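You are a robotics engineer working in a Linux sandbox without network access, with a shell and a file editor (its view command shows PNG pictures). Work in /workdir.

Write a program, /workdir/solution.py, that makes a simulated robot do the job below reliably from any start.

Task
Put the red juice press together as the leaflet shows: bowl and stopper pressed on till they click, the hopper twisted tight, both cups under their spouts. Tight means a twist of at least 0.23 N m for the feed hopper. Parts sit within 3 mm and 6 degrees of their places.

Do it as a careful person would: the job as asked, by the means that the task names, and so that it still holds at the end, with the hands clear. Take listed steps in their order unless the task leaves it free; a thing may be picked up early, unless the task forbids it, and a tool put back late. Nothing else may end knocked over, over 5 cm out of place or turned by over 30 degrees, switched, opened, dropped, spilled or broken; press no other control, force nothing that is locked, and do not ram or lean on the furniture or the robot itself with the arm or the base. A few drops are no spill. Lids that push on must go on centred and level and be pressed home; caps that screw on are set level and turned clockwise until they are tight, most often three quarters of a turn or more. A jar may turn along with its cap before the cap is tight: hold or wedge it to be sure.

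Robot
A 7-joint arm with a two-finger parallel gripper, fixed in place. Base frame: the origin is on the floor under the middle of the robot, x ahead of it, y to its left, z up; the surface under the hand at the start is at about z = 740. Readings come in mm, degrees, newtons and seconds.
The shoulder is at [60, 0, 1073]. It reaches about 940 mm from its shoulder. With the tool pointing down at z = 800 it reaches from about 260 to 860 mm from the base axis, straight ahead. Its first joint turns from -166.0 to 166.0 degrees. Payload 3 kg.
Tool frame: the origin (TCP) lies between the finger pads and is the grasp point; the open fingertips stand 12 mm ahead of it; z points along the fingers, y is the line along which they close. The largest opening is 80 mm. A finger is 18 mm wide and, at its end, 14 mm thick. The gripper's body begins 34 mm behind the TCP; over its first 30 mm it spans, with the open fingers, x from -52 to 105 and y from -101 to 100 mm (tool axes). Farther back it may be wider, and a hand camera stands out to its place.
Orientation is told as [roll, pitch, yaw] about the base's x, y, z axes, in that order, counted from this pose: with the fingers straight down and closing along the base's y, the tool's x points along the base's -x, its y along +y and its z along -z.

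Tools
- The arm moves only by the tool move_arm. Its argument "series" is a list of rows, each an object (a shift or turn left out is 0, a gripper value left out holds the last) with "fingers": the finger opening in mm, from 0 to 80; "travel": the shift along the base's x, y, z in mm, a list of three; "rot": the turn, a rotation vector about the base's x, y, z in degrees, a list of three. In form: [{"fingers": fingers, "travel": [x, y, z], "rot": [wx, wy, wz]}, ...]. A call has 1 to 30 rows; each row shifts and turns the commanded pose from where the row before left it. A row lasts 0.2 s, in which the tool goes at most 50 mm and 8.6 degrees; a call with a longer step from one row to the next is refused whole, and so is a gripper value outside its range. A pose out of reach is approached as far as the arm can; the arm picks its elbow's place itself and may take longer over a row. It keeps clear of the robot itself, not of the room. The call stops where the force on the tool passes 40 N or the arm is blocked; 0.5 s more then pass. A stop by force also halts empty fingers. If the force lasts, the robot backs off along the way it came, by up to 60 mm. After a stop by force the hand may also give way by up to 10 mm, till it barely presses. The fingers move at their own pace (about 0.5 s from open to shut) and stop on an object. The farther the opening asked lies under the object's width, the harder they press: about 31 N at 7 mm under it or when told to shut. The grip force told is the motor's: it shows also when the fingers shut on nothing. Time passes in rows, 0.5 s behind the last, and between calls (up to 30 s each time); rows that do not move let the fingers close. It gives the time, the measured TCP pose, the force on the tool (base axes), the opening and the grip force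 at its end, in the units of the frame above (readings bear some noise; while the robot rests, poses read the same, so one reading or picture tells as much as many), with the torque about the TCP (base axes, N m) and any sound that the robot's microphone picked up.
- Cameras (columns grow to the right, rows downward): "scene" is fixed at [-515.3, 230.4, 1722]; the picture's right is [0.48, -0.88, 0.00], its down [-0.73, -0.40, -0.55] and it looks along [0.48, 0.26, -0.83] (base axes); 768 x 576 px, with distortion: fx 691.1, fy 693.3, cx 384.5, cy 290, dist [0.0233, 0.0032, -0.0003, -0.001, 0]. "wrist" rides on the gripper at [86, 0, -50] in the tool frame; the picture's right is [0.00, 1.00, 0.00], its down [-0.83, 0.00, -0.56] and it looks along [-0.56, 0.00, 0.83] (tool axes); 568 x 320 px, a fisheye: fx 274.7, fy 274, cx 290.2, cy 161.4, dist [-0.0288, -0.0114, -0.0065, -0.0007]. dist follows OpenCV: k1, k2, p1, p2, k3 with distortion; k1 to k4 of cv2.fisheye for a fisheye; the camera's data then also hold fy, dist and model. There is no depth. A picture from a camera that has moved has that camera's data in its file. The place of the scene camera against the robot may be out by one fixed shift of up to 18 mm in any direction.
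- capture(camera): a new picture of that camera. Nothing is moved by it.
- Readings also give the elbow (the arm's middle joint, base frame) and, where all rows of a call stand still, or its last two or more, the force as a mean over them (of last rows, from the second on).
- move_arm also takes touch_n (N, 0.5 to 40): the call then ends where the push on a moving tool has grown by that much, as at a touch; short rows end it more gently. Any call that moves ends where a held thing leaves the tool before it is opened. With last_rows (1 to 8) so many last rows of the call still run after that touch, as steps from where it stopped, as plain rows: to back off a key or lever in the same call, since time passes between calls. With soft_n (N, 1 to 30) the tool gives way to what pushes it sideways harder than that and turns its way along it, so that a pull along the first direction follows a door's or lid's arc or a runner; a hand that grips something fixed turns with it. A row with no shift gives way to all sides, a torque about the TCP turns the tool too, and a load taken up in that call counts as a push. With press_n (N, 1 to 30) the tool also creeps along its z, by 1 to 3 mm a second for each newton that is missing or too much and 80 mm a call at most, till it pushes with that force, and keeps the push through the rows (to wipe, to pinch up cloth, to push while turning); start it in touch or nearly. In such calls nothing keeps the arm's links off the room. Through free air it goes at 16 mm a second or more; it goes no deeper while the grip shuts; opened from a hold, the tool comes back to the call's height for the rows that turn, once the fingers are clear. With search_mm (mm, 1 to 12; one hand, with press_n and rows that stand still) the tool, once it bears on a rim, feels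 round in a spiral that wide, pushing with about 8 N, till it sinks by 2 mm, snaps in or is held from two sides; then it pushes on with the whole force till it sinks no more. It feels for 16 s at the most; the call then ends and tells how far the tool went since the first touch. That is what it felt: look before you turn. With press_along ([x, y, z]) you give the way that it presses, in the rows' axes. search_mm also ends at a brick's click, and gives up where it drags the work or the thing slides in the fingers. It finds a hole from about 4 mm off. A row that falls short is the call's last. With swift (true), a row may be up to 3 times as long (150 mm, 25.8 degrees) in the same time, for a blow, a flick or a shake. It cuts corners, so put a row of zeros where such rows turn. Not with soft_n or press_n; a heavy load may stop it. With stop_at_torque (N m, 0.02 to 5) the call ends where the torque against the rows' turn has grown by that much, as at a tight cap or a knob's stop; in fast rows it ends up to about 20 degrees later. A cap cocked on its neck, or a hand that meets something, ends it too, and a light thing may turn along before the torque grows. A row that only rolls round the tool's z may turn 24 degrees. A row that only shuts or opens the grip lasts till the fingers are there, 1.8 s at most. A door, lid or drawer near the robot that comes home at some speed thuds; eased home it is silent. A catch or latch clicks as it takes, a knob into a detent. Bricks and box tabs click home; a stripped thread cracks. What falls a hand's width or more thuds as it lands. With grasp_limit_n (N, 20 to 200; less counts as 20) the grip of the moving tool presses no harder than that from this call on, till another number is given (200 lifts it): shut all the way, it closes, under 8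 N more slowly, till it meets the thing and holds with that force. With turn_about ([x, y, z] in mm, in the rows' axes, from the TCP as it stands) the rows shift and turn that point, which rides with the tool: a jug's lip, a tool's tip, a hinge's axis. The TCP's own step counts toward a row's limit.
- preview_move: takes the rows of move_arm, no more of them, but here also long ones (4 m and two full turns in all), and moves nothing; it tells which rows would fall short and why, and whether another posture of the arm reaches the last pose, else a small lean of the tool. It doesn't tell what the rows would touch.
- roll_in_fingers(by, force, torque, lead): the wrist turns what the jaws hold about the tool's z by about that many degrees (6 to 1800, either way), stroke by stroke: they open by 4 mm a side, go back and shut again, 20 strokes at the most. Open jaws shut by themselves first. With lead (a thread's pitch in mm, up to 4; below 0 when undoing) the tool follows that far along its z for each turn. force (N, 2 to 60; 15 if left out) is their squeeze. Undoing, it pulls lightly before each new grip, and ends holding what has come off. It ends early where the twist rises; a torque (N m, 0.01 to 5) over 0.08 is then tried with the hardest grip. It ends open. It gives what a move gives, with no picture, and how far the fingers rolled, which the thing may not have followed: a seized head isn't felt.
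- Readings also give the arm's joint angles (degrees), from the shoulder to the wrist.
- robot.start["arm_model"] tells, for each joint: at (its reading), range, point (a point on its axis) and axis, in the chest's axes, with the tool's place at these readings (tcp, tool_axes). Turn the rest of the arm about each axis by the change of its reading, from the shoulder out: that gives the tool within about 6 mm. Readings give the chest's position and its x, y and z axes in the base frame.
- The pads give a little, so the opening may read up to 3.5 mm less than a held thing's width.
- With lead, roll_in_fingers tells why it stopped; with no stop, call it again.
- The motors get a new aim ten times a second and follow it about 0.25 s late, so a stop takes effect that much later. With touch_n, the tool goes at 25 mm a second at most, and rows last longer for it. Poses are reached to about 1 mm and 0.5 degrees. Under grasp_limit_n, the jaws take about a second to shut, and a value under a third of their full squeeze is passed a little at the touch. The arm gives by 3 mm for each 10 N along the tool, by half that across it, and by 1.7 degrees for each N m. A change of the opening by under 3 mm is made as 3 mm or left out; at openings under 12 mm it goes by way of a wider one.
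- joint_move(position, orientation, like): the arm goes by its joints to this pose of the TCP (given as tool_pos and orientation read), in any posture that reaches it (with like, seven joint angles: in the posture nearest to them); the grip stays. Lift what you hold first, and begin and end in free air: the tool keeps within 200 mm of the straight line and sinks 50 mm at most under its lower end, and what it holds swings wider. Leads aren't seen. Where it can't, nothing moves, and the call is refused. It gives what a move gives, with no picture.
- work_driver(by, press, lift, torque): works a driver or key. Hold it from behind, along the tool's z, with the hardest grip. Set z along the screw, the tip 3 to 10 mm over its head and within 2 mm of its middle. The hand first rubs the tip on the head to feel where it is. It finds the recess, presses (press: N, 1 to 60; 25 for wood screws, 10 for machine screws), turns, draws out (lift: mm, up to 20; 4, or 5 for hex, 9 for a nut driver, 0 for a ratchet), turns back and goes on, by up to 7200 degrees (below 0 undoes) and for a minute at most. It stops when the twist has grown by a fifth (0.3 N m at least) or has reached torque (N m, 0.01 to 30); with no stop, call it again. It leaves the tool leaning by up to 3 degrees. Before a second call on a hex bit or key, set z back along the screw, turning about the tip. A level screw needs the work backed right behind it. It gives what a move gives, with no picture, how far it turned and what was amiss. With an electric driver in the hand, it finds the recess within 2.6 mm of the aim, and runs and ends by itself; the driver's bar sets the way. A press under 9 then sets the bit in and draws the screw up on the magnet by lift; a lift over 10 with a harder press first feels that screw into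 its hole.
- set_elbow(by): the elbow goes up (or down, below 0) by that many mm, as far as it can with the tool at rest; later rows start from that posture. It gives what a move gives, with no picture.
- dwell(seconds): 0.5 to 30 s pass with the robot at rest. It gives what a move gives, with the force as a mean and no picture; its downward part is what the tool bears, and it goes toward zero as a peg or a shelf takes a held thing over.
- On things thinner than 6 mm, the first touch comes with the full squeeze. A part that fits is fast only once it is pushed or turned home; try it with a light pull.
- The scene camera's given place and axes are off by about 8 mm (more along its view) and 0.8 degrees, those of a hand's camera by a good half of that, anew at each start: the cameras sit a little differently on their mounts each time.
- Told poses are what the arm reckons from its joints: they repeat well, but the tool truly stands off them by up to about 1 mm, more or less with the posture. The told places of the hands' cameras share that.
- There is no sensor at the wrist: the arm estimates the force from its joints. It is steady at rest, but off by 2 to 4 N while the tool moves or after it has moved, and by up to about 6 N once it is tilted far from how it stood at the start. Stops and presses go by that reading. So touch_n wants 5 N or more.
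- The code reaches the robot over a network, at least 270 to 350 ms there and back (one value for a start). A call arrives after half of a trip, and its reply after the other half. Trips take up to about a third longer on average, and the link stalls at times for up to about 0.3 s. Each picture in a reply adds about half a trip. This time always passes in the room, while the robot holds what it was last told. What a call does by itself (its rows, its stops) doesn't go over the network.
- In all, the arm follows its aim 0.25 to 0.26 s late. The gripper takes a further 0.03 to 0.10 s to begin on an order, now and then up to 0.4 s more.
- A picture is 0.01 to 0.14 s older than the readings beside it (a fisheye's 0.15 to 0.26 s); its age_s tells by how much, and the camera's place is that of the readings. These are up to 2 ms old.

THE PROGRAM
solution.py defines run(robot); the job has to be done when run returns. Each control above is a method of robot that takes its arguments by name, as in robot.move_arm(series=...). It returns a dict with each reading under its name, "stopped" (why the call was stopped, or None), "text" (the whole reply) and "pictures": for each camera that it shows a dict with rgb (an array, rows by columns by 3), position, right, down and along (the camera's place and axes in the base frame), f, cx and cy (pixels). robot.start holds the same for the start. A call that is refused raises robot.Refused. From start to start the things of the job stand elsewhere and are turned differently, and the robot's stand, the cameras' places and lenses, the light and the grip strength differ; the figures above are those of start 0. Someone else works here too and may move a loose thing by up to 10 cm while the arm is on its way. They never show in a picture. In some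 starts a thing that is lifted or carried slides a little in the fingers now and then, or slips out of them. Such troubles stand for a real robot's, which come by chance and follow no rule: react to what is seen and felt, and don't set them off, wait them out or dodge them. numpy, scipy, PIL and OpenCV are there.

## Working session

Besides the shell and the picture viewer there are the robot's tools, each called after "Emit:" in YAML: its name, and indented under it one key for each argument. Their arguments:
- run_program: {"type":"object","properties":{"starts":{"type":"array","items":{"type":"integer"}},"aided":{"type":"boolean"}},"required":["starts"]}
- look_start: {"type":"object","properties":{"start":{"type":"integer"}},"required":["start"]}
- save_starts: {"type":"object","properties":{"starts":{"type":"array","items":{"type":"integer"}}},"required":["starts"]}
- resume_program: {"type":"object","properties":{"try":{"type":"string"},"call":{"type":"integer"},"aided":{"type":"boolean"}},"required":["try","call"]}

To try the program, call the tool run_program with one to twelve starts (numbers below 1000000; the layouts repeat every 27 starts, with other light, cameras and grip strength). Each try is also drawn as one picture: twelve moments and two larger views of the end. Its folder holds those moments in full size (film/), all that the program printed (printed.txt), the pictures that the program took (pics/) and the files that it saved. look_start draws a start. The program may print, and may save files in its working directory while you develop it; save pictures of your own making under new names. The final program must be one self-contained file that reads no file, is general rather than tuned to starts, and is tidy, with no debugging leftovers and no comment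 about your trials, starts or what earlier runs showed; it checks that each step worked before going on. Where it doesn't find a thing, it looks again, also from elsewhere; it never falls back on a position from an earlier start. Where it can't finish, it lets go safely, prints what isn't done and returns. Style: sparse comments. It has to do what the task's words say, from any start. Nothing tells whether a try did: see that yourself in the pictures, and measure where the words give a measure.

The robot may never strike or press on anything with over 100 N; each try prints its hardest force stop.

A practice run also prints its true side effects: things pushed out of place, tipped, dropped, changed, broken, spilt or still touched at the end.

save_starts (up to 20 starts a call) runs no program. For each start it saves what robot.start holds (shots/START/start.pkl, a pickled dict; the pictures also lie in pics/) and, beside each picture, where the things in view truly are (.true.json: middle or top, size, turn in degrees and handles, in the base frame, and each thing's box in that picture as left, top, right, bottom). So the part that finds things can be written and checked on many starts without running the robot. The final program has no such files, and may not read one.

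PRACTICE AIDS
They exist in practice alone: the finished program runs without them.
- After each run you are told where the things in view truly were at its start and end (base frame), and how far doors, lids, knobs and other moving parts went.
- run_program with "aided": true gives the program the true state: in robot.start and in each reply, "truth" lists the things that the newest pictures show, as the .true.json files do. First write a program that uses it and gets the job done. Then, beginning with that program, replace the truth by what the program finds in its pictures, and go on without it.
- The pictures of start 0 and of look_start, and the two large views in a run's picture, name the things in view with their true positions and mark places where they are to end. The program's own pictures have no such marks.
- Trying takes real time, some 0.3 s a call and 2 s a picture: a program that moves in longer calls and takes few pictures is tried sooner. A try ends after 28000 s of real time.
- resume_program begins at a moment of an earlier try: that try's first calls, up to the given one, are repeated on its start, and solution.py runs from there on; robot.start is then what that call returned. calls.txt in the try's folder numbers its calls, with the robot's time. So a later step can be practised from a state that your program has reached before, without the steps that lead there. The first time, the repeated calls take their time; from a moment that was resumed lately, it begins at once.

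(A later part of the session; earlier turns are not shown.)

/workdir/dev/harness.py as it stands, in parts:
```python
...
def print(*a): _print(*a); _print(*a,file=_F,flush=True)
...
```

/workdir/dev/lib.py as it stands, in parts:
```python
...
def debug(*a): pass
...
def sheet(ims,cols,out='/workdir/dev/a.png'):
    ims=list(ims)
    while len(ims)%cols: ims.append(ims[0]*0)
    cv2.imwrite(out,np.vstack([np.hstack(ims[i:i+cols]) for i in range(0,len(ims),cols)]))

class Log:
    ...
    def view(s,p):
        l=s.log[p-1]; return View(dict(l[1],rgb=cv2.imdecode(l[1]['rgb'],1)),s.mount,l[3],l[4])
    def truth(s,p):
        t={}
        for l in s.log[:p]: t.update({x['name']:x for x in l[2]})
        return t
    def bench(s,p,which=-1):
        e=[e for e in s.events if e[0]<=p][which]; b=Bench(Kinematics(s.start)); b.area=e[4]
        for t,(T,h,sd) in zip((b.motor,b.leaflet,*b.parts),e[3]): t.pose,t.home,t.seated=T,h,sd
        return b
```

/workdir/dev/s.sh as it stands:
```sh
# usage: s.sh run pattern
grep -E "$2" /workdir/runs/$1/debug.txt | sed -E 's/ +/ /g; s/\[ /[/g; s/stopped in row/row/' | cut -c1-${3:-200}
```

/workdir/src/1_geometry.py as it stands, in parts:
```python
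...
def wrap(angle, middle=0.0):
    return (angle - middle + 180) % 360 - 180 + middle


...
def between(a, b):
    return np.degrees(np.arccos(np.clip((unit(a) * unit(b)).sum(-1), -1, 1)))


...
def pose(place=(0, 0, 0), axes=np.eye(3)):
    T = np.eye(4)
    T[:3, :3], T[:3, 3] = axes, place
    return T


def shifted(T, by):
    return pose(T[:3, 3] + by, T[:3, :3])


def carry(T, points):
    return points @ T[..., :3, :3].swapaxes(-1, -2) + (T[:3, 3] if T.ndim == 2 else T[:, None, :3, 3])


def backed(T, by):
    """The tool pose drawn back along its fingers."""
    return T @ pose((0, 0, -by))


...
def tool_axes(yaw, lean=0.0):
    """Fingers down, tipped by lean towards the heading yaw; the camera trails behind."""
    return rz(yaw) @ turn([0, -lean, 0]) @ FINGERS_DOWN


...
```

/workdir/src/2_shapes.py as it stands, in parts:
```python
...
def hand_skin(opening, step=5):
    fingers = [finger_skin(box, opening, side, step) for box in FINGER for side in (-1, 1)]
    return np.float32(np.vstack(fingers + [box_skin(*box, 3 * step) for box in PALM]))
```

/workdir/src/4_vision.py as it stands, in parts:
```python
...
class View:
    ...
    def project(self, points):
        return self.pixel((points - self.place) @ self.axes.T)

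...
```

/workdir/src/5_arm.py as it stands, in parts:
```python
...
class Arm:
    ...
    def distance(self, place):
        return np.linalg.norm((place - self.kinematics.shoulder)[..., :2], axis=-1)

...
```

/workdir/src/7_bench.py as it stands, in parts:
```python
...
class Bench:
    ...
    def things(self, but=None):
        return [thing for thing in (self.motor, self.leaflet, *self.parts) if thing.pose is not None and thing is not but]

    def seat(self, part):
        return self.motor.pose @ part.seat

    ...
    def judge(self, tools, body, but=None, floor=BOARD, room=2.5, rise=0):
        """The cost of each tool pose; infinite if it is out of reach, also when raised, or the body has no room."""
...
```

```bash
cd /workdir; cat dev/lib.py dev/mkresume.py dev/heights.py
```

```text
import glob,pickle,sys,time,os
_src=''.join(open(f).read() for f in sorted(glob.glob('/workdir/src/*.py')))
exec(compile(_src,'solution','exec'))
def debug(*a): pass
np.set_printoptions(suppress=True,precision=2,linewidth=200)
NAMES={'juicer motor':MOTOR,'juice cup':JUICE_CUP,'pulp cup':PULP_CUP,'juicing bowl':BOWL,'wiper cage':CAGE,'strainer basket':STRAINER,'auger':AUGER,'feed hopper':HOPPER,'pusher':PUSHER,'spout stopper':STOPPER,'juicer leaflet':LEAFLET}
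def tpose(t):
    R=rz(t['yaw']); c=np.array(t['centre']); off={'juicer motor':[0,27,0],'juicing bowl':[0,11,0]}.get(t['name'],[0,0,0])
    c=c+R@off; c[2]=t['foot_top_z'][0]; return pose(c,R)
def loadlog(f,mount=None):
    log,st=pickle.load(open(f,'rb')); mount=np.zeros(6) if mount is None else mount; truth={}
    for l in log: truth.update({t['name']:t for t in l[2]})
    return [(l[0],View(l[1],mount,l[3],l[4])) for l in log if l[1]['model']=='fisheye'],truth,mount,st
def draw(v,items,k=2,gain=1.3):
    im=np.clip(v.lens['rgb'][...,::-1]*gain*(0.6+0.4*v.free[...,None]),0,255).astype(np.uint8); im=cv2.resize(im,None,fx=k,fy=k,interpolation=cv2.INTER_CUBIC)
    for sh,T,*col in items:
        p,_=sh.outline(carry(inverse(T),v.place))
        for u in v.project(carry(T,p)): cv2.circle(im,tuple(int(a) for a in np.round(((u+.5)*k-.5)*8)),6,col[0] if col else (255,0,255),-1,cv2.LINE_AA,3)
    return np.ascontiguousarray(im[::-1,::-1])
def sheet(ims,cols,out='/workdir/dev/a.png'):
    ims=list(ims)
    while len(ims)%cols: ims.append(ims[0]*0)
    cv2.imwrite(out,np.vstack([np.hstack(ims[i:i+cols]) for i in range(0,len(ims),cols)]))

class Log:
    def __init__(s,run):
        s.log,s.events,s.mount,s.start=pickle.load(open(f'/workdir/runs/{run}/log2.pkl','rb'))
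    def view(s,p):
        l=s.log[p-1]; return View(dict(l[1],rgb=cv2.imdecode(l[1]['rgb'],1)),s.mount,l[3],l[4])
    def truth(s,p):
        t={}
        for l in s.log[:p]: t.update({x['name']:x for x in l[2]})
        return t
    def bench(s,p,which=-1):
        e=[e for e in s.events if e[0]<=p][which]; b=Bench(Kinematics(s.start)); b.area=e[4]
        for t,(T,h,sd) in zip((b.motor,b.leaflet,*b.parts),e[3]): t.pose,t.home,t.seated=T,h,sd
        return b
exec(open('/workdir/dev/lib.py').read())
import base64
L=Log(sys.argv[1]); e=[e for e in L.events if ' '.join(str(x) for x in e[1][:2]).startswith(sys.argv[2])][int(sys.argv[3]) if len(sys.argv)>3 else 0]
state=[(T,h,sd) for T,h,sd in e[3]]
blob=base64.b64encode(pickle.dumps((L.start,L.mount,state,e[4]))).decode()
open('/workdir/dev/resume.py','w').write(f'''
import base64
_st,_mount,_state,_area=_pk.loads(base64.b64decode("{blob}"))
_K=Kinematics
def Kinematics(start): return _K(_st)
def _survey(self):
    b=self.bench; self.mount[:]=_mount; b.area=_area
    for t,(T,h,sd) in zip((b.motor,b.leaflet,*b.parts),_state): t.pose,t.home,t.seated=T,h,sd
    for p in b.parts:
        if p.name=="{e[1][1]}" and "{e[1][0]}"=="verify": p.pose,p.seated=b.seat(p),True
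    for p in b.parts: p.is_fast=p.is_fast or (p.seated and p.name!='{e[1][1]}')
    self.arm.note(self.robot.move_arm(series=[{{}}])); self.arm.aim=self.arm.tool
Job.survey=_survey
''')
import sys,re,glob
res={}
for f in sorted(sum([glob.glob(f'/workdir/runs/{a}*/debug.txt') for a in sys.argv[1:]],[])):
    cur=[];part=None
    for l in open(f):
        m=re.search(r'\] inspect (.*?) <',l)
        if m: part=m[1]; cur=[]
        m=re.search(r'\] lowered (\S+)',l)
        if m: cur.append(float(m[1]))
        m=re.search(r'\] inserted (.*?) <.*> (\S+)',l)
        if m: res.setdefault(m[1],[]).append('>'.join(f'{c:.1f}' for c in cur)+(f'({float(m[2]):.1f})' if abs(float(m[2])-cur[-1])>.3 else ''))
for k,v in res.items(): print(k,':',' '.join(v))
```

```bash
cd /workdir; ls runs/026_start1 runs/026_start1/film; sh dev/s.sh 026_start1 "HEARD|SLIDE|stopper|pressed|STOP" 170 | head -70; cat runs/026_start1/printed.txt | tail
```

```text
runs/026_start1:
calls.txt
debug.txt
film
film.png
log2.pkl
pics
printed.txt
solution.py

runs/026_start1/film:
00_0s.png
01_31s.png
02_90s.png
03_129s.png
04_193s.png
05_270s.png
06_421s.png
07_577s.png
08_718s.png
09_847s.png
10_1044s.png
11_1164s.png
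 [43 p15 58s c14] survey stopper <[362.7 591.5 739.5] [-0. 0. -0.] err[-0.3 -0.5 -0.5] tilt 0/0> 0.62
 HEARD snap 150
 [150 p39 248s c29] pressed -1.20 [-4.7 -2.9 22.2] True
 STOP row 5: the torque grew by the amount asked; the commanded pose is now the measu 334
 STOP row 4: the torque grew by the amount asked; the commanded pose is now the measu 335
 SLIDE pusher 361 [-1.9 -1. 23.6] tilt 0 z 788.0
 STOP row 1: the held thing left the tool; the commanded pose is now the measured one 361
 [424 p100 722s c64] locate stopper <[362.9 591.8 739.7] [-0. 0. -0.] err[-0.1 -0.2 -0.3] tilt 0/0> 0.74
 [429 p101 735s c68] before grasp stopper <[363.7 591.7 739.7] [-0. -0. -0.] err[0.7 -0.3 -0.3] tilt 0/0> 0.63 0.37 [0.79 -0.09 -0.01]
 [429 p101 735s c68] grasp stopper <[363. 591.9 739.9] [0. 0. -0.] err[-0. -0.1 -0.1] tilt 0/0>
 [434 p102 742s c68] as seen stopper <[364.1 591.9 740.4] [0.1 0.1 -0.3] err[1.1 -0.1 -0.6] tilt 0/0> 0.55 [-0.83 0.15 -0.25]
 SLIDE stopper 439 [0.3 -0.6 2.5] tilt 1 z 899.0
 [440 p103 760s c68] inspect stopper <[517.1 451. 889.2] [12.4 0.3 -149.2] err[2.4 0.5 1. ] tilt 9/1> 0.26 0.44 [2.89 0.79 -1.03]
 [473 p104 813s c69] inspect stopper <[514.4 449.8 890.3] [2.1 -0.3 -149.5] err[3.1 0.8 1.3] tilt 2/13> 0.37 0.55 [0.6 0.1 1.1]
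 [490 p108 855s c70] inspect stopper <[513.9 451.1 889.5] [0.4 -0.2 -149.5] err[2.8 1.1 1.5] tilt 0/14> 0.53 0.54 [0.09 0.05 -0.12]
 [523 p109 908s c71] inspect stopper <[514.5 449.7 889.4] [-0.5 0. -149.6] err[2.6 0.7 1.4] tilt 0/16> 0.50 0.50 [-0.13 -0.05 -0.08]
 [540 p113 948s c72] inspect stopper <[514. 451.2 889.4] [0.1 -0.2 -149.5] err[3. 1.2 1.4] tilt 0/16> 0.53 0.53 [0.1 0.04 0.2 ]
stopper: it does not go in
 SLIDE stopper 571 [-0.5 -0.5 2.6] tilt 16 z 874.0
 [573 p114 1004s c72] inspect stopper <[574.6 266.2 775.3] [-1.6 1.4 120.1] err[0.5 -3.5 0.3] tilt 2/16> 0.15 0.34 [0.16 -0.45 -2.65]
 [587 p117 1025s c74] locate stopper <[571.6 274.3 747.6] [-0. -0. 0.] err[-0.4 0.3 -0.4] tilt 0/0> 0.58
 [592 p118 1039s c77] before grasp stopper <[571.5 274.4 747.5] [-0. -0. 0.] err[-0.5 0.4 -0.5] tilt 0/0> 0.67 0.37 [-0.12 0.19 -0.09]
 [592 p118 1039s c77] grasp stopper <[571.6 274.3 747.6] [-0. -0. 0.] err[-0.4 0.3 -0.4] tilt 0/0>
 [597 p119 1046s c77] as seen stopper <[571. 274.6 747.7] [0.1 -0. -0. ] err[-1. 0.5 -0.3] tilt 0/0> 0.52 [-1.1 0.18 -0.31]
 [603 p120 1056s c77] inspect stopper <[513.8 450.5 889.4] [-0.1 -0.8 30.7] err[-0.4 -0.5 -0.6] tilt 1/0> 0.58 0.57 [0.13 0.05 0.06]
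 [612 p120 1070s c78] pressed -1.40 [-3.6 -3.3 31.1] False
 [613 p120 1071s c78] inserted stopper <[514.2 450.8 856.5] [0. -0.1 30.3] err[0.2 -0.2 -1.5] tilt 0/2> -0.13
 [625 p123 1088s c79] verify stopper <[514.3 447.6 861. ] [-1. 0.7 30.5] err[0.4 -3.2 3. ] tilt 1/0> 0.21 [0.87 -2.16 4.59] 1.17 0.09
 [638 p123 1114s c79] pressed -2.20 [-1.1 -0.4 33.7] False
 [654 p123 1137s c79] pressed -1.90 [-0.9 0.4 32.5] False
 [670 p123 1161s c80] pressed -2.00 [-2.1 -0.2 34. ] False
Not done: stopper
pusher: it slipped out of the fingers
stopper: it does not go in
Not done: stopper
```

```bash
cd /workdir; for r in 026_start3 026_start4; do sh dev/s.sh $r "HEARD|SLIDE|stopper|pressed|STOP|lowered" 170 | tail -22; echo; done
```

```text
 [290 p73 480s c49] lowered 0.27 [0.5 0.5 0.5] True
 [329 p82 540s c54] lowered 5.71 [0.4 1.4 0.6] False
 STOP row 5: the torque grew by the amount asked; the commanded pose is now the measu 353
 STOP row 4: the torque grew by the amount asked; the commanded pose is now the measu 354
 [384 p92 648s c59] lowered -0.21 [0.4 0.8 2.4] True
 [405 p98 675s c63] locate stopper <[103.6 744.5 748.2] [0. -0. 0.] err[-0.4 -0.5 0.2] tilt 0/0> 0.79
 [410 p99 688s c64] before grasp stopper <[102.1 745.2 748.3] [0. 0. 0.] err[-1.9 0.2 0.3] tilt 0/0> 0.72 0.44 [-1.5 0.63 0.14]
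 [410 p99 688s c64] grasp stopper <[103.5 744.6 748.5] [0. -0. 0.] err[-0.5 -0.4 0.5] tilt 0/0>
 [415 p100 695s c64] as seen stopper <[102.6 744.5 748.8] [-0.1 0.1 0.2] err[-1.4 -0.5 0.8] tilt 0/0> 0.64 [-0.86 0.09 -0.26]
 [421 p101 709s c65] inspect stopper <[345.6 587.9 889.9] [0.9 -0.3 -161.5] err[0.5 -1.1 -0.1] tilt 1/1> 0.63 0.63 [0.2 0.03 -0.03]
 [423 p101 713s c65] lowered 5.55 [-0.1 -0.5 1.4] True
 [424 p101 714s c65] lowered 5.25 [0.1 -1. 1. ] True
 [426 p101 718s c65] lowered 4.85 [0.3 -1.4 0.4] True
 [428 p101 721s c65] lowered 6.15 [1.4 -1.7 0.4] True
 [430 p101 724s c65] lowered 5.65 [0.2 0.1 0.1] True
 [432 p101 727s c65] lowered 5.25 [0.5 -0.5 -0.2] True
 [434 p101 730s c65] lowered 6.75 [-0.1 0.8 1.3] True
 [436 p101 733s c65] lowered 0.55 [0. 0.2 2.8] True
 HEARD snap 440
 [440 p101 738s c65] pressed -0.90 [-0.3 -3.5 23.9] True
 [441 p101 740s c65] inserted stopper <[344.7 587. 857.2] [-0.1 0.1 -162. ] err[-0.3 -1. 0.2] tilt 0/0> -0.35
 [453 p104 755s c66] verify stopper <[344.3 586.9 856.2] [-0.2 0.7 -161.7] err[-0.6 -1.2 -0.8] tilt 0/0> 0.45 [0.12 -1.49 -1.51] 0.49 0.24

 [146 p39 225s c29] lowered 1.34 [0. -0.4 -0.6] True
 HEARD snap 151
 [151 p39 232s c29] pressed -1.40 [-1.9 3. 22.9] True
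 [191 p48 300s c32] lowered 0.39 [0.5 0.1 0.3] True
 [229 p57 365s c36] lowered -0.21 [1. 0.5 0.4] True
 [268 p66 438s c40] lowered -1.22 [0.8 -0.8 -0.1] True
 [307 p75 503s c44] lowered 7.58 [1.2 1.1 4.2] False
 [308 p75 504s c44] lowered 3.77 [0.6 -1.3 0.2] False
 STOP row 6: the torque grew by the amount asked; the commanded pose is now the measu 332
 STOP row 4: the torque grew by the amount asked; the commanded pose is now the measu 333
 [366 p85 625s c50] lowered -0.11 [0.9 -0.5 2. ] True
 [386 p91 652s c53] locate stopper <[686.9 -147.1 748.9] [-0. -0. -0.] err[-0.1 0.9 0.9] tilt 0/0> 0.79
 [391 p92 663s c55] before grasp stopper <[686.6 -146.8 748.9] [-0. -0. -0.] err[-0.4 1.2 0.9] tilt 0/0> 0.77 0.44 [-0.34 0.23 -0.03]
 [391 p92 663s c55] grasp stopper <[686.9 -147.1 749. ] [-0. -0. -0.] err[-0.1 0.9 1. ] tilt 0/0>
 [396 p93 670s c55] as seen stopper <[685.5 -146.3 749. ] [-0. -0. 0.1] err[-1.5 1.7 1. ] tilt 0/0> 0.61 [-0.41 0.04 0.22]
 [402 p94 685s c55] inspect stopper <[544.6 -339.4 890.7] [-0.2 0.2 134.7] err[-0.4 -0.3 0.7] tilt 0/0> 0.61 0.43 [-0.01 3.11 1.31]
 [404 p94 689s c55] lowered 5.79 [0.1 -1.2 2.2] True
 [405 p94 691s c55] lowered 0.59 [0.5 -3.8 2.4] True
 HEARD snap 409
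 [409 p94 696s c56] pressed -1.30 [-1.8 -6. 22.9] True
 [410 p94 697s c56] inserted stopper <[545.6 -341.9 857.4] [-0.7 0.1 134.6] err[-0.5 -0.9 0.4] tilt 1/0> -0.71
 [422 p97 712s c57] verify stopper <[544.5 -340.1 857.1] [0.7 -0.2 134.8] err[-1.4 0.9 0.1] tilt 1/0> 0.43 [-0.86 -0.24 -0.93] 0.59 0.24
```

```bash
cd /workdir; cat > dev/t20.py <<'E'
exec(open('/workdir/dev/lib.py').read())
for run,ps in (('026_start1',(119,120,121,122,123)),('026_start3',(101,102,103,104)),('026_start4',(94,95,96,97))):
    L=Log(run)
    for p in ps:
        t={x['name']:x for x in L.log[p-1][2]}
        for n in ('spout stopper','juicing bowl'):
            if n in t: print(run,p,{k:v for k,v in t[n].items() if k not in('box','handles')})
L=Log('026_start1'); b=L.bench(123)
ims=[]
for p in (121,122,123):
    v=L.view(p); uv=v.project(b.seat(b.stopper)[:3,3]+UP*8); im=v.lens['rgb'][...,::-1]
    x,y=np.int32(uv); c=cv2.getRectSubPix(np.ascontiguousarray(im),(80,80),(float(x),float(y))); ims.append(cv2.resize(c,None,fx=5,fy=5,interpolation=cv2.INTER_CUBIC)[::-1,::-1])
L=Log('026_start4'); b=L.bench(97)
for p in (95,96,97):
    v=L.view(p); uv=v.project(b.seat(b.stopper)[:3,3]+UP*8); im=v.lens['rgb'][...,::-1]
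    x,y=np.int32(uv); c=cv2.getRectSubPix(np.ascontiguousarray(im),(80,80),(float(x),float(y))); ims.append(cv2.resize(c,None,fx=5,fy=5,interpolation=cv2.INTER_CUBIC)[::-1,::-1])
sheet(ims,3)
E
python dev/t20.py | cut -c1-330; sed -n 603,640p runs/026_start1/calls.txt | cut -c1-220
```

```text
026_start1 119 {'name': 'spout stopper', 'centre': [572.0, 274.0, 759.0], 'size': [19.0, 19.0, 22.0], 'yaw': 71.0, 'tilt': 0, 'foot_top_z': [748.0, 770.0]}
026_start1 119 {'name': 'juicing bowl', 'centre': [443.0, 451.0, 879.0], 'size': [137.0, 135.0, 82.0], 'yaw': 135.0, 'tilt': 0, 'foot_top_z': [838.0, 920.0]}
026_start1 120 {'name': 'spout stopper', 'centre': [514.0, 451.0, 901.0], 'size': [19.0, 19.0, 22.0], 'yaw': 102.0, 'tilt': 0, 'foot_top_z': [890.0, 912.0]}
026_start1 120 {'name': 'juicing bowl', 'centre': [443.0, 451.0, 879.0], 'size': [137.0, 135.0, 82.0], 'yaw': 135.0, 'tilt': 0, 'foot_top_z': [838.0, 920.0]}
026_start1 121 {'name': 'spout stopper', 'centre': [514.0, 451.0, 869.0], 'size': [19.0, 19.0, 22.0], 'yaw': 100.0, 'tilt': 0, 'foot_top_z': [858.0, 880.0]}
026_start1 121 {'name': 'juicing bowl', 'centre': [443.0, 451.0, 879.0], 'size': [137.0, 135.0, 82.0], 'yaw': 135.0, 'tilt': 0, 'foot_top_z': [838.0, 920.0]}
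026_start1 122 {'name': 'spout stopper', 'centre': [514.0, 451.0, 869.0], 'size': [19.0, 19.0, 22.0], 'yaw': 100.0, 'tilt': 0, 'foot_top_z': [858.0, 880.0]}
026_start1 122 {'name': 'juicing bowl', 'centre': [443.0, 451.0, 879.0], 'size': [137.0, 135.0, 82.0], 'yaw': 135.0, 'tilt': 0, 'foot_top_z': [838.0, 920.0]}
026_start1 123 {'name': 'spout stopper', 'centre': [514.0, 451.0, 869.0], 'size': [19.0, 19.0, 22.0], 'yaw': 100.0, 'tilt': 0, 'foot_top_z': [858.0, 880.0]}
026_start1 123 {'name': 'juicing bowl', 'centre': [443.0, 451.0, 879.0], 'size': [137.0, 135.0, 82.0], 'yaw': 135.0, 'tilt': 0, 'foot_top_z': [838.0, 920.0]}
026_start3 101 {'name': 'spout stopper', 'centre': [345.0, 589.0, 901.0], 'size': [19.0, 19.0, 22.0], 'yaw': 6.0, 'tilt': 1, 'foot_top_z': [890.0, 912.0]}
026_start3 101 {'name': 'juicing bowl', 'centre': [416.0, 591.0, 879.0], 'size': [137.0, 135.0, 82.0], 'yaw': -41.0, 'tilt': 0, 'foot_top_z': [838.0, 920.0]}
026_start3 102 {'name': 'spout stopper', 'centre': [345.0, 588.0, 868.0], 'size': [19.0, 19.0, 22.0], 'yaw': 6.0, 'tilt': 0, 'foot_top_z': [857.0, 879.0]}
026_start3 102 {'name': 'juicing bowl', 'centre': [416.0, 591.0, 879.0], 'size': [137.0, 135.0, 82.0], 'yaw': -41.0, 'tilt': 0, 'foot_top_z': [838.0, 920.0]}
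026_start3 103 {'name': 'spout stopper', 'centre': [345.0, 588.0, 868.0], 'size': [19.0, 19.0, 22.0], 'yaw': 6.0, 'tilt': 0, 'foot_top_z': [857.0, 879.0]}
026_start3 103 {'name': 'juicing bowl', 'centre': [416.0, 591.0, 879.0], 'size': [137.0, 135.0, 82.0], 'yaw': -41.0, 'tilt': 0, 'foot_top_z': [838.0, 920.0]}
026_start3 104 {'name': 'juicing bowl', 'centre': [416.0, 591.0, 879.0], 'size': [137.0, 135.0, 82.0], 'yaw': -41.0, 'tilt': 0, 'foot_top_z': [838.0, 920.0]}
026_start4 94 {'name': 'spout stopper', 'centre': [545.0, -339.0, 901.0], 'size': [19.0, 19.0, 22.0], 'yaw': -97.0, 'tilt': 0, 'foot_top_z': [890.0, 912.0]}
026_start4 94 {'name': 'juicing bowl', 'centre': [545.0, -412.0, 879.0], 'size': [137.0, 135.0, 82.0], 'yaw': -135.0, 'tilt': 0, 'foot_top_z': [838.0, 920.0]}
026_start4 95 {'name': 'spout stopper', 'centre': [546.0, -341.0, 868.0], 'size': [19.0, 19.0, 22.0], 'yaw': -98.0, 'tilt': 0, 'foot_top_z': [857.0, 879.0]}
026_start4 95 {'name': 'juicing bowl', 'centre': [545.0, -412.0, 879.0], 'size': [137.0, 135.0, 82.0], 'yaw': -135.0, 'tilt': 0, 'foot_top_z': [838.0, 920.0]}
026_start4 96 {'name': 'spout stopper', 'centre': [546.0, -341.0, 868.0], 'size': [19.0, 19.0, 22.0], 'yaw': -98.0, 'tilt': 0, 'foot_top_z': [857.0, 879.0]}
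026_start4 96 {'name': 'juicing bowl', 'centre': [545.0, -412.0, 879.0], 'size': [137.0, 135.0, 82.0], 'yaw': -135.0, 'tilt': 0, 'foot_top_z': [838.0, 920.0]}
026_start4 97 {'name': 'spout stopper', 'centre': [546.0, -341.0, 868.0], 'size': [19.0, 19.0, 22.0], 'yaw': -98.0, 'tilt': 0, 'foot_top_z': [857.0, 879.0]}
026_start4 97 {'name': 'juicing bowl', 'centre': [545.0, -412.0, 879.0], 'size': [137.0, 135.0, 82.0], 'yaw': -135.0, 'tilt': 0, 'foot_top_z': [838.0, 920.0]}
603 1056.6 s capture
604 1058.0 s move_arm
605 1061.0 s move_arm
606 1062.4 s move_arm
607 1063.7 s move_arm
608 1065.0 s move_arm
609 1066.2 s move_arm
610 1067.5 s move_arm
611 1068.6 s move_arm
612 1069.8 s move_arm
613 1071.4 s move_arm
614 1072.7 s move_arm
615 1074.4 s move_arm
616 1075.1 s preview_move
617 1076.3 s move_arm
618 1078.8 s move_arm
619 1079.1 s capture
620 1079.7 s preview_move
621 1083.0 s move_arm
622 1083.3 s capture
623 1084.1 s preview_move
624 1087.5 s move_arm
625 1087.9 s capture
626 1090.3 s move_arm
627 1090.8 s preview_move
628 1094.1 s move_arm
629 1100.1 s move_arm
630 1103.3 s move_arm
631 1104.6 s move_arm
632 1105.8 s move_arm
633 1107.1 s move_arm
634 1108.4 s move_arm
635 1109.8 s move_arm
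636 1111.0 s move_arm
637 1112.3 s move_arm
638 1113.5 s move_arm
639 1115.2 s move_arm
640 1116.7 s move_arm
```

View /workdir/dev/a.png

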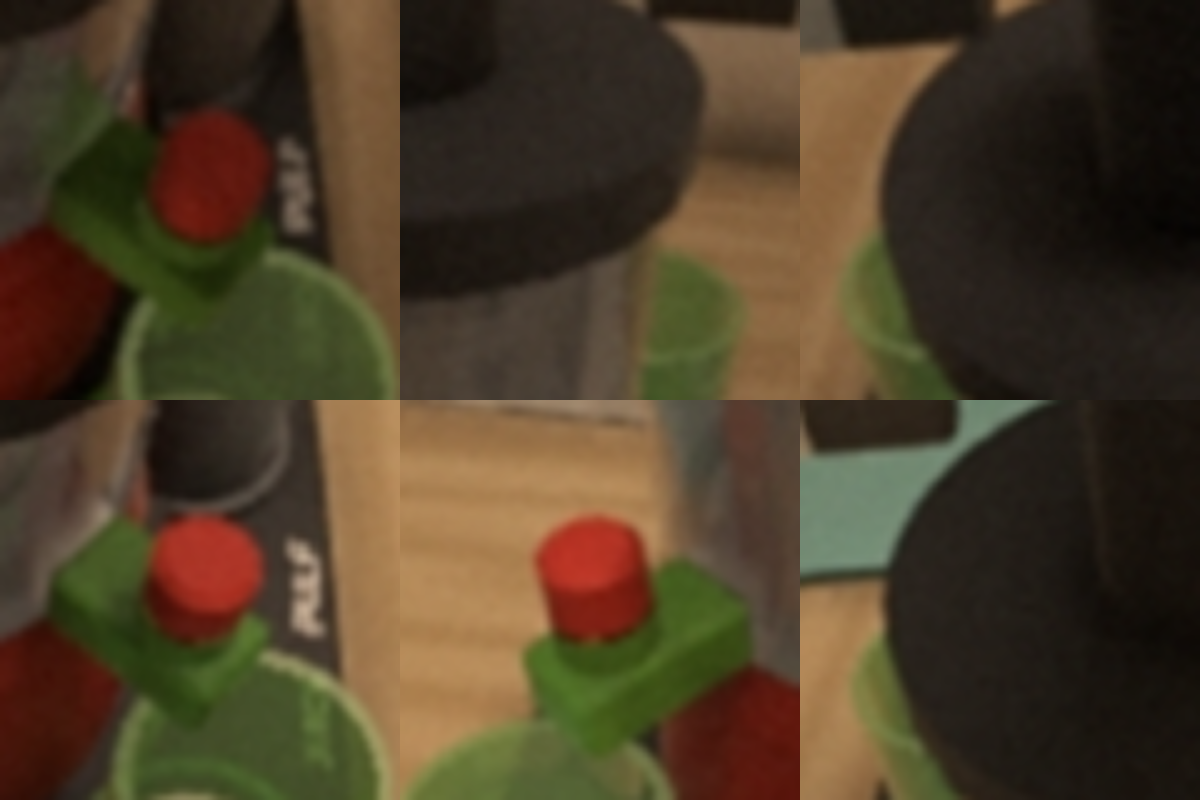

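```bash
cd /workdir; cat > solution.py <<'E'
import numpy as np
def run(robot):
    def mv(d,n=1,**k):
        r=robot.move_arm(series=[{'travel':list(np.array(d,float)/n)}]*n+[{}]*2,**k)
        t=[x for x in (r.get('truth') or []) if 'stopper' in x['name'] or 'bowl' in x['name']]
        print(d,r['tool_pos'],r['ft_force'],r['opening'],r.get('heard'),str(r['stopped'])[:30],[(x['centre'],x['tilt']) for x in t]); return r
    print(robot.start['tool_pos'])
    for i in range(8): 
        r=mv([0,0,-2])
        if r['ft_force'][2]>34 or r.get('heard'): break
    for i in range(3):
        if r.get('heard') or r['stopped']: break
        r=mv([0,0,-0.8])
    if r.get('heard'): return
    mv([0,0,22],6)
    for i in range(14): 
        r=mv([0,0,-2])
        if r['ft_force'][2]>34 or r.get('heard'): break
E
```

```text
(no output)
```

Emit:
resume_program:
  try: "026_start1"
  call: 605
  aided: true

```text
start 1: the program ran to its end; ended at 1098 s after 24 calls; force stops 0; side effects: jc bowl is still touched; jc stopper is still touched; picture: runs/031_start1/film.png
truly, at the start (base frame, mm): juicer motor middle [453.0, 462.0, 804.0], turned 135.0 degrees; juice cup middle [84.0, 489.0, 784.0], turned 140.0 degrees; pulp cup middle [442.0, 181.0, 784.0], turned -48.0 degrees; wiper cage middle [47.0, 610.0, 782.0], turned 60.0 degrees; strainer basket middle [566.0, 90.0, 785.0], turned -142.0 degrees; auger middle [533.0, 269.0, 784.0], turned 160.0 degrees; pusher middle [614.0, 352.0, 788.0], turned 162.0 degrees; juicing bowl middle [204.0, 729.0, 789.0], turned 61.0 degrees; feed hopper middle [759.0, 192.0, 784.0], turned 99.0 degrees; spout stopper middle [363.0, 592.0, 751.0], turned -51.0 degrees
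truly, at the end (base frame, mm): juicer motor middle [453.0, 462.0, 804.0], turned 135.0 degrees; juice cup middle [541.0, 454.0, 788.0], turned 5.0 degrees; pulp cup middle [444.0, 549.0, 788.0], turned -3.0 degrees; pusher middle [435.0, 443.0, 968.0], turned 177.0 degrees; juicing bowl middle [443.0, 451.0, 879.0], turned 135.0 degrees; feed hopper middle [435.0, 443.0, 949.0], turned -125.0 degrees; spout stopper middle [515.0, 451.0, 869.0], turned 99.0 degrees; white draining board middle [585.0, 193.0, 744.0], turned -48.0 degrees; juicer leaflet middle [487.0, 772.0, 873.0], turned -47.0 degrees; wash basket middle [878.0, 624.0, 790.0], turned -45.0 degrees; yellow football shirt middle [900.0, 620.0, 780.0], its own corners (two of the hem, then the upper outer ends) [[961.0, 595.0, 745.0], [892.0, 598.0, 745.0], [832.0, 704.0, 745.0], [911.0, 665.0, 745.0]], the middle of its top edge [902.0, 644.0, 823.0], 16% lying open; teal draining board middle [149.0, 633.0, 744.0], turned -42.0 degrees
[515.0, 451.0, 869.0], 1)]
[0, 0, -2] [514.8, 451.1, 877.6] [-3.6, -1.6, 19.0] 17.6 None None [([443.0, 451.0, 879.0], 0), ([515.0, 451.0, 868.0], 1)]
[0, 0, -2] [515.0, 451.1, 877.4] [-4.8, -2.7, 22.8] 17.6 None None [([443.0, 451.0, 879.0], 0), ([515.0, 451.0, 868.0], 1)]
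[0, 0, -2] [515.3, 451.0, 877.2] [-4.2, -4.0, 26.5] 17.8 None None [([443.0, 451.0, 879.0], 0), ([515.0, 451.0, 869.0], 2)]
[0, 0, -2] [515.3, 451.0, 877.0] [-5.2, -4.7, 28.6] 17.8 None None [([443.0, 451.0, 879.0], 0), ([515.0, 451.0, 869.0], 2)]
[0, 0, -0.8] [515.4, 451.1, 876.9] [-5.9, -5.4, 30.7] 17.8 None None [([443.0, 451.0, 879.0], 0), ([515.0, 451.0, 869.0], 2)]
[0, 0, -0.8] [515.5, 451.1, 876.9] [-6.6, -6.1, 32.7] 17.8 None None [([443.0, 451.0, 879.0], 0), ([515.0, 451.0, 869.0], 2)]
[0, 0, -0.8] [515.5, 451.1, 876.9] [-6.5, -6.1, 32.6] 17.8 None None [([443.0, 451.0, 879.0], 0), ([515.0, 451.0, 869.0], 2)]
[0, 0, 22] [514.5, 450.3, 881.4] [1.3, 0.8, -1.3] 17.6 None None [([443.0, 451.0, 879.0], 0), ([514.0, 450.0, 873.0], 3)]
[0, 0, -2] [514.4, 450.5, 879.1] [1.5, 0.9, -0.8] 17.6 None None [([443.0, 451.0, 879.0], 0), ([514.0, 450.0, 871.0], 2)]
[0, 0, -2] [514.6, 450.8, 877.8] [0.9, 1.8, 0.3] 17.6 None None [([443.0, 451.0, 879.0], 0), ([514.0, 451.0, 870.0], 2)]
[0, 0, -2] [514.8, 450.9, 877.6] [0.0, 0.8, 3.4] 17.6 None None [([443.0, 451.0, 879.0], 0), ([514.0, 451.0, 869.0], 2)]
[0, 0, -2] [515.0, 450.9, 877.4] [-0.7, 1.6, 7.0] 17.6 None None [([443.0, 451.0, 879.0], 0), ([515.0, 451.0, 869.0], 2)]
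[0, 0, -2] [515.0, 450.9, 877.3] [-0.2, 0.5, 10.8] 17.6 None None [([443.0, 451.0, 879.0], 0), ([515.0, 451.0, 869.0], 2)]
[0, 0, -2] [515.2, 451.1, 877.1] [-1.5, -0.6, 14.8] 17.6 None None [([443.0, 451.0, 879.0], 0), ([515.0, 451.0, 869.0], 2)]
[0, 0, -2] [515.3, 451.1, 877.0] [-2.9, -1.9, 18.8] 17.8 None None [([443.0, 451.0, 879.0], 0), ([515.0, 451.0, 869.0], 2)]
[0, 0, -2] [515.4, 451.2, 876.9] [-3.7, -2.6, 21.0] 17.8 None None [([443.0, 451.0, 879.0], 0), ([515.0, 451.0, 869.0], 2)]
[0, 0, -2] [515.5, 451.2, 876.9] [-5.2, -3.9, 25.0] 17.8 None None [([443.0, 451.0, 879.0], 0), ([515.0, 451.0, 869.0], 2)]
[0, 0, -2] [515.5, 451.2, 876.8] [-6.6, -5.2, 29.0] 17.8 None None [([443.0, 451.0, 879.0], 0), ([515.0, 451.0, 869.0], 2)]
[0, 0, -2] [515.6, 451.3, 876.7] [-7.7, -6.3, 32.6] 17.8 None None [([443.0, 451.0, 879.0], 0), ([515.0, 451.0, 869.0], 2)]
[0, 0, -2] [515.7, 451.3, 876.7] [-9.4, -7.8, 37.1] 17.8 None None [([443.0, 451.0, 879.0], 0), ([515.0, 451.0, 869.0], 2)]
```

```bash
cd /workdir; cat > dev/t20.py <<'E'
exec(open('/workdir/dev/lib.py').read())
L=Log('026_start1'); b=L.bench(123); part=b.stopper; part.pose=b.seat(part)
tools=np.array([backed(pose(part.top + UP * 3, tool_axes(yaw, lean)), 12 + 9 * np.tan(np.radians(abs(lean)))) for yaw in range(0, 360, 15) for lean in (-20, -10, 0, 10, 20)])
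c=b.judge(tools,hand_skin(0),None,room=0.5,rise=40)
for i in np.argsort(c)[:8]:
    T=tools[i]; print(i//5*15,(i%5-2)*10,c[i].round(1),T[:3,3], [ (t.name,round(float(t.shape.distance(carry(inverse(t.pose),carry(shifted(T,-UP*5),hand_skin(0,2)))).min()),1)) for t in b.things() if t.name in('hopper','bowl','pusher','stopper')])
for run,p in (('026_start1',120),('026_start3',101),('026_start4',94)):
    L=Log(run); e=[e for e in L.events if e[1][0]=='inserted'][-1]; b=L.bench(p); T=b.seat(b.stopper)@inverse(e[2])
    print(run,between(T[:3,2],-UP),[ (t.name,round(float(t.shape.distance(carry(inverse(t.pose),carry(T,hand_skin(17,2)))).min()),1)) for t in b.things() if t.name in('hopper','bowl','pusher')])
E
python dev/t20.py | cut -c1-330
cat > solution.py <<'E'
import numpy as np
def run(robot):
    print(robot.start['tool_pos'],robot.start['orientation'],robot.start['ft_force'])
E
```

```text
45 -10 3.7 [515.09 451.43 894.82] [('bowl', 6.8), ('hopper', -0.5), ('pusher', 6.9), ('stopper', -1.5)]
150 10 4.3 [515.46 448.58 894.82] [('bowl', 7.1), ('hopper', 0.5), ('pusher', 13.8), ('stopper', -1.5)]
195 10 4.5 [515.7  450.37 894.82] [('bowl', 13.0), ('hopper', 6.8), ('pusher', 16.0), ('stopper', -1.5)]
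180 10 4.6 [515.78 449.76 894.82] [('bowl', 13.6), ('hopper', 7.5), ('pusher', 16.7), ('stopper', -1.5)]
330 -10 4.6 [515.46 448.58 894.82] [('bowl', 7.1), ('hopper', 0.5), ('pusher', 1.9), ('stopper', -1.5)]
165 10 4.7 [515.7  449.15 894.82] [('bowl', 10.1), ('hopper', 2.9), ('pusher', 13.5), ('stopper', -1.5)]
210 10 4.9 [515.46 450.94 894.82] [('bowl', 8.7), ('hopper', 1.5), ('pusher', 13.0), ('stopper', -1.5)]
135 20 5.2 [517.11 446.07 895.8 ] [('bowl', 7.6), ('hopper', 1.0), ('pusher', 22.7), ('stopper', -1.0)]
026_start1 15.725630670107837 [('bowl', -2.0), ('hopper', -2.8), ('pusher', -16.0)]
026_start3 14.57128495794661 [('bowl', -2.0), ('hopper', -2.8), ('pusher', -16.5)]
026_start4 14.780291604663383 [('bowl', -2.0), ('hopper', -2.8), ('pusher', -19.2)]
```

Emit:
resume_program:
  try: "026_start1"
  call: 637
  aided: true

```text
start 1: the program ran to its end; ended at 1113 s after 0 calls; force stops 0; side effects: jc stopper is still touched; picture: runs/032_start1/film.png
truly, at the start (base frame, mm): juicer motor middle [453.0, 462.0, 804.0], turned 135.0 degrees; juice cup middle [84.0, 489.0, 784.0], turned 140.0 degrees; pulp cup middle [442.0, 181.0, 784.0], turned -48.0 degrees; wiper cage middle [47.0, 610.0, 782.0], turned 60.0 degrees; strainer basket middle [566.0, 90.0, 785.0], turned -142.0 degrees; auger middle [533.0, 269.0, 784.0], turned 160.0 degrees; pusher middle [614.0, 352.0, 788.0], turned 162.0 degrees; juicing bowl middle [204.0, 729.0, 789.0], turned 61.0 degrees; feed hopper middle [759.0, 192.0, 784.0], turned 99.0 degrees; spout stopper middle [363.0, 592.0, 751.0], turned -51.0 degrees
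truly, at the end (base frame, mm): juicer motor middle [453.0, 462.0, 804.0], turned 135.0 degrees; pulp cup middle [444.0, 549.0, 788.0], turned -3.0 degrees; pusher middle [435.0, 443.0, 968.0], turned 177.0 degrees; juicing bowl middle [443.0, 451.0, 879.0], turned 135.0 degrees; feed hopper middle [434.0, 443.0, 949.0], turned -125.0 degrees; white draining board middle [585.0, 193.0, 744.0], turned -48.0 degrees; juicer leaflet middle [487.0, 772.0, 873.0], turned -47.0 degrees; wash basket middle [878.0, 624.0, 790.0], turned -45.0 degrees; yellow football shirt middle [900.0, 620.0, 780.0], its own corners (two of the hem, then the upper outer ends) [[961.0, 595.0, 745.0], [892.0, 598.0, 745.0], [832.0, 704.0, 745.0], [911.0, 665.0, 745.0]], the middle of its top edge [902.0, 644.0, 823.0], 16% lying open; teal draining board middle [149.0, 633.0, 744.0], turned -42.0 degrees
[516.7, 453.1, 891.0] [-0.1, 8.8, 44.8] [-0.8, 0.2, 31.6]
```

```bash
cd /workdir; for f in runs/*/debug.txt; do if grep -q "inserted stopper" $f; then echo $f; grep -E "inserted stopper" -B4 $f | grep -v POSTURE | grep -E "HEARD|pressed|inserted|lowered" | sed -E 's/ +/ /g; s/\[ /[/g' | cut -c1-140| tail -4; fi; done | tail -50
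cat > dev/t20.py <<'E'
exec(open('/workdir/dev/lib.py').read())
import glob
for f in sorted(glob.glob('/workdir/runs/*/log2.pkl')):
    run=f.split('/')[-2]
    if 'inserted stopper' not in open(f'/workdir/runs/{run}/debug.txt').read(): continue
    L=Log(run); t=L.truth(len(L.log))
    if 'spout stopper' in t: print(run,t['spout stopper']['centre'],t['spout stopper']['tilt'],wrap(t['spout stopper']['yaw']-t['juicing bowl']['yaw']))
E
python dev/t20.py
```

```text
runs/019_start26/debug.txt
 [457 p102 773s c52] inserted stopper <[363. 404.5 846.1] [0.2 -0.4 -7.9] err[-0.1 7.5 -1.9] tilt 0/4> -10.77
runs/019_start28/debug.txt
 [617 p109 1048s c50] inserted stopper <[513.8 451.5 852.2] [-0. -0.7 75.2] err[-7.3 0.5 -1.8] tilt 1/7> -5.41
runs/019_start33/debug.txt
 [422 p93 716s c46] inserted stopper <[333.5 505. 844. ] [0.2 -0.4 0.2] err[8.4 -0. -3. ] tilt 0/5> -12.58
runs/019_start36/debug.txt
 [562 p102 980s c45] inserted stopper <[297.4 593.8 845.1] [0.3 0. 109.5] err[7.4 -0.2 -2.9] tilt 0/4> -11.99
runs/022_start26/debug.txt
 HEARD snap 752
 [753 p118 1710s c43] inserted stopper <[362.3 403.8 847.2] [-0.2 -0.1 -113. ] err[-0.6 8.8 -5.8] tilt 0/7> -9.65
runs/026_start1/debug.txt
 [605 p120 1061s c78] lowered 0.67 [1.3 1.9 0.3] True
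 [612 p120 1070s c78] pressed -1.40 [-3.6 -3.3 31.1] False
 [613 p120 1071s c78] inserted stopper <[514.2 450.8 856.5] [0. -0.1 30.3] err[0.2 -0.2 -1.5] tilt 0/2> -0.13
runs/026_start3/debug.txt
 HEARD snap 440
 [440 p101 738s c65] pressed -0.90 [-0.3 -3.5 23.9] True
 [441 p101 740s c65] inserted stopper <[344.7 587. 857.2] [-0.1 0.1 -162. ] err[-0.3 -1. 0.2] tilt 0/0> -0.35
runs/026_start4/debug.txt
 [405 p94 691s c55] lowered 0.59 [0.5 -3.8 2.4] True
 HEARD snap 409
 [409 p94 696s c56] pressed -1.30 [-1.8 -6. 22.9] True
 [410 p94 697s c56] inserted stopper <[545.6 -341.9 857.4] [-0.7 0.1 134.6] err[-0.5 -0.9 0.4] tilt 1/0> -0.71Traceback (most recent call last):
  File "/workdir/dev/t20.py", line 5, in <module>
    if 'inserted stopper' not in open(f'/workdir/runs/{run}/debug.txt').read(): continue
                                 ~~~~^^^^^^^^^^^^^^^^^^^^^^^^^^^^^^^^^^
FileNotFoundError: [Errno 2] No such file or directory: '/workdir/runs/017_start26/debug.txt'
```

```bash
cd /workdir; cat > solution.py <<'E'
import numpy as np
def run(robot):
    def mv(d,n=1,f=None,**k):
        row={'travel':list(np.array(d,float)/n)}
        if f is not None: row['fingers']=f
        r=robot.move_arm(series=[row]*n+[{}]*2,**k)
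        t=[x for x in (r.get('truth') or []) if 'stopper' in x['name']]
        print(d,r['tool_pos'],r['ft_force'],r['opening'],r.get('heard'),str(r['stopped'])[:30],[(x['centre'],x['tilt']) for x in t]); return r
    mv([0,0,2])
    mv([0,0,0],3,40); mv([0,0,3.5]); mv([0,0,0],3,0)
    mv([0,0,12],4); mv([0,0,-10],4)
    for i in range(10): 
        r=mv([0,0,-2.2])
        if r['ft_force'][2]>34 or r.get('heard'): break
E
```

```text
(no output)
```

Emit:
resume_program:
  try: "026_start1"
  call: 605
  aided: true

```text
start 1: the program ran to its end; ended at 1082 s after 12 calls; force stops 0; side effects: jc stopper is still touched; picture: runs/033_start1/film.png
truly, at the start (base frame, mm): juicer motor middle [453.0, 462.0, 804.0], turned 135.0 degrees; juice cup middle [84.0, 489.0, 784.0], turned 140.0 degrees; pulp cup middle [442.0, 181.0, 784.0], turned -48.0 degrees; wiper cage middle [47.0, 610.0, 782.0], turned 60.0 degrees; strainer basket middle [566.0, 90.0, 785.0], turned -142.0 degrees; auger middle [533.0, 269.0, 784.0], turned 160.0 degrees; pusher middle [614.0, 352.0, 788.0], turned 162.0 degrees; juicing bowl middle [204.0, 729.0, 789.0], turned 61.0 degrees; feed hopper middle [759.0, 192.0, 784.0], turned 99.0 degrees; spout stopper middle [363.0, 592.0, 751.0], turned -51.0 degrees
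truly, at the end (base frame, mm): juicer motor middle [453.0, 462.0, 804.0], turned 135.0 degrees; juice cup middle [541.0, 454.0, 788.0], turned 5.0 degrees; pulp cup middle [444.0, 549.0, 788.0], turned -3.0 degrees; pusher middle [435.0, 443.0, 968.0], turned 177.0 degrees; juicing bowl middle [443.0, 451.0, 879.0], turned 135.0 degrees; feed hopper middle [434.0, 443.0, 949.0], turned -125.0 degrees; spout stopper middle [514.0, 451.0, 868.0], turned 100.0 degrees; white draining board middle [585.0, 193.0, 744.0], turned -48.0 degrees; juicer leaflet middle [487.0, 772.0, 873.0], turned -47.0 degrees; wash basket middle [878.0, 624.0, 790.0], turned -45.0 degrees; teal draining board middle [149.0, 633.0, 744.0], turned -42.0 degrees; yellow football shirt middle [900.0, 620.0, 780.0], its own corners (two of the hem, then the upper outer ends) [[961.0, 595.0, 745.0], [892.0, 598.0, 745.0], [832.0, 704.0, 745.0], [911.0, 665.0, 745.0]], the middle of its top edge [902.0, 644.0, 823.0], 16% lying open
[0, 0, 2] [514.2, 450.7, 879.8] [0.6, 1.4, -0.5] 17.6 None None [([514.0, 451.0, 871.0], 1)]
[0, 0, 0] [514.3, 450.7, 879.8] [0.5, 1.4, -0.5] 39.8 None None [([514.0, 451.0, 869.0], 0)]
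[0, 0, 3.5] [514.3, 450.5, 883.0] [0.9, 1.4, -0.6] 39.8 None None [([514.0, 451.0, 869.0], 0)]
[0, 0, 0] [514.2, 450.6, 883.0] [0.9, 1.4, -0.6] 17.6 None None [([514.0, 451.0, 869.0], 0)]
[0, 0, 12] [514.2, 450.7, 895.1] [-0.5, -0.5, -1.8] 17.5 None None [([514.0, 451.0, 881.0], 0)]
[0, 0, -10] [514.8, 450.4, 885.0] [-2.9, 2.2, -0.4] 17.5 None None [([515.0, 450.0, 871.0], 0)]
[0, 0, -2.2] [514.5, 450.4, 883.0] [-2.5, 1.1, -0.7] 17.5 None None [([514.0, 450.0, 869.0], 0)]
[0, 0, -2.2] [514.6, 450.6, 882.7] [-3.4, 0.2, 2.8] 17.5 None None [([514.0, 451.0, 869.0], 0)]
[0, 0, -2.2] [514.8, 450.8, 882.6] [-5.0, -1.1, 7.4] 17.5 None None [([515.0, 451.0, 869.0], 0)]
[0, 0, -2.2] [514.9, 451.0, 882.6] [-5.3, -0.1, 10.9] 17.5 None None [([515.0, 451.0, 869.0], 0)]
[0, 0, -2.2] [515.1, 451.0, 882.4] [-6.3, -1.3, 14.4] 17.5 None None [([515.0, 451.0, 869.0], 1)]
[0, 0, -2.2] [515.1, 451.1, 880.7] [-6.2, -3.4, 17.0] 17.5 snap None [([514.0, 451.0, 868.0], 1)]
```

```bash
cd /workdir; cat > solution.py <<'E'
import numpy as np
def run(robot):
    def mv(d,n=1,f=None,**k):
        row={'travel':list(np.array(d,float)/n)}
        if f is not None: row['fingers']=f
        r=robot.move_arm(series=[row]*n+[{}]*2,**k)
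        t=[x for x in (r.get('truth') or []) if 'stopper' in x['name']]
        print(d,r['tool_pos'],r['ft_force'],r['opening'],r.get('heard'),str(r['stopped'])[:30],[(x['centre'],x['tilt']) for x in t]); return r
    print(robot.start['orientation'])
    mv([0,0,2])
    mv([0,0,0],3,40); mv([3,1,18],3); mv([0,0,0],3,0)
    for i in range(12): 
        r=mv([0,0,-2.2])
        if r['ft_force'][2]>34 or r.get('heard'): break
E
```

```text
(no output)
```

Emit:
resume_program:
  try: "026_start1"
  call: 605
  aided: true

```text
start 1: the program ran to its end; ended at 1087 s after 16 calls; force stops 0; side effects: jc stopper is still touched; picture: runs/034_start1/film.png
truly, at the start (base frame, mm): juicer motor middle [453.0, 462.0, 804.0], turned 135.0 degrees; juice cup middle [84.0, 489.0, 784.0], turned 140.0 degrees; pulp cup middle [442.0, 181.0, 784.0], turned -48.0 degrees; wiper cage middle [47.0, 610.0, 782.0], turned 60.0 degrees; strainer basket middle [566.0, 90.0, 785.0], turned -142.0 degrees; auger middle [533.0, 269.0, 784.0], turned 160.0 degrees; pusher middle [614.0, 352.0, 788.0], turned 162.0 degrees; juicing bowl middle [204.0, 729.0, 789.0], turned 61.0 degrees; feed hopper middle [759.0, 192.0, 784.0], turned 99.0 degrees; spout stopper middle [363.0, 592.0, 751.0], turned -51.0 degrees
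truly, at the end (base frame, mm): juicer motor middle [453.0, 462.0, 804.0], turned 135.0 degrees; juice cup middle [541.0, 454.0, 788.0], turned 5.0 degrees; pulp cup middle [444.0, 549.0, 788.0], turned -3.0 degrees; pusher middle [435.0, 443.0, 968.0], turned 177.0 degrees; juicing bowl middle [443.0, 451.0, 879.0], turned 135.0 degrees; feed hopper middle [434.0, 443.0, 949.0], turned -125.0 degrees; spout stopper middle [516.0, 452.0, 869.0], turned 101.0 degrees; white draining board middle [585.0, 193.0, 744.0], turned -48.0 degrees; juicer leaflet middle [487.0, 772.0, 873.0], turned -47.0 degrees; wash basket middle [878.0, 624.0, 790.0], turned -45.0 degrees; yellow football shirt middle [900.0, 620.0, 780.0], its own corners (two of the hem, then the upper outer ends) [[961.0, 595.0, 745.0], [892.0, 598.0, 745.0], [832.0, 704.0, 745.0], [911.0, 665.0, 745.0]], the middle of its top edge [902.0, 644.0, 823.0], 16% lying open; teal draining board middle [149.0, 633.0, 744.0], turned -42.0 degrees
[-0.3, -15.7, -164.7]
[0, 0, 2] [514.2, 450.7, 879.8] [0.6, 1.4, -0.5] 17.6 None None [([514.0, 451.0, 871.0], 1)]
[0, 0, 0] [514.3, 450.7, 879.8] [0.5, 1.4, -0.5] 39.8 None None [([514.0, 451.0, 869.0], 0)]
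[3, 1, 18] [517.3, 451.2, 897.7] [-1.1, 1.6, -1.7] 39.8 None None [([514.0, 451.0, 869.0], 0)]
[0, 0, 0] [517.2, 451.3, 897.6] [-1.2, 1.5, -1.7] 0.0 None None [([514.0, 451.0, 869.0], 0)]
[0, 0, -2.2] [517.3, 451.3, 895.5] [-0.9, 1.3, -1.2] 0.0 None None [([514.0, 451.0, 869.0], 0)]
[0, 0, -2.2] [517.4, 451.5, 893.4] [-0.7, 1.2, -1.9] 0.0 None None [([514.0, 451.0, 869.0], 0)]
[0, 0, -2.2] [517.8, 451.7, 893.1] [-0.8, 1.0, 1.3] 0.0 None None [([514.0, 451.0, 869.0], 2)]
[0, 0, -2.2] [518.8, 451.7, 892.4] [0.2, 1.5, 5.3] 0.0 None None [([515.0, 451.0, 869.0], 6)]
[0, 0, -2.2] [519.2, 451.8, 891.9] [1.3, 1.3, 6.8] 0.0 None None [([515.0, 451.0, 869.0], 8)]
[0, 0, -2.2] [519.6, 452.0, 891.6] [1.6, 1.0, 10.0] 0.0 None None [([515.0, 451.0, 869.0], 10)]
[0, 0, -2.2] [520.1, 452.2, 891.6] [1.7, 1.2, 14.3] 0.0 None None [([515.0, 451.0, 868.0], 10)]
[0, 0, -2.2] [520.4, 452.3, 891.4] [1.1, 0.5, 17.8] 0.0 None None [([515.0, 451.0, 869.0], 11)]
[0, 0, -2.2] [520.8, 452.3, 891.3] [0.8, 0.3, 21.2] 0.0 None None [([516.0, 451.0, 869.0], 12)]
[0, 0, -2.2] [521.4, 452.7, 891.2] [-0.2, -0.7, 25.2] 0.0 None None [([516.0, 451.0, 869.0], 14)]
[0, 0, -2.2] [521.4, 452.9, 891.1] [-0.9, -2.5, 30.8] 0.0 None None [([516.0, 452.0, 869.0], 14)]
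[0, 0, -2.2] [521.5, 453.0, 891.1] [-2.2, -3.7, 34.8] 0.0 None None [([516.0, 452.0, 869.0], 14)]
```

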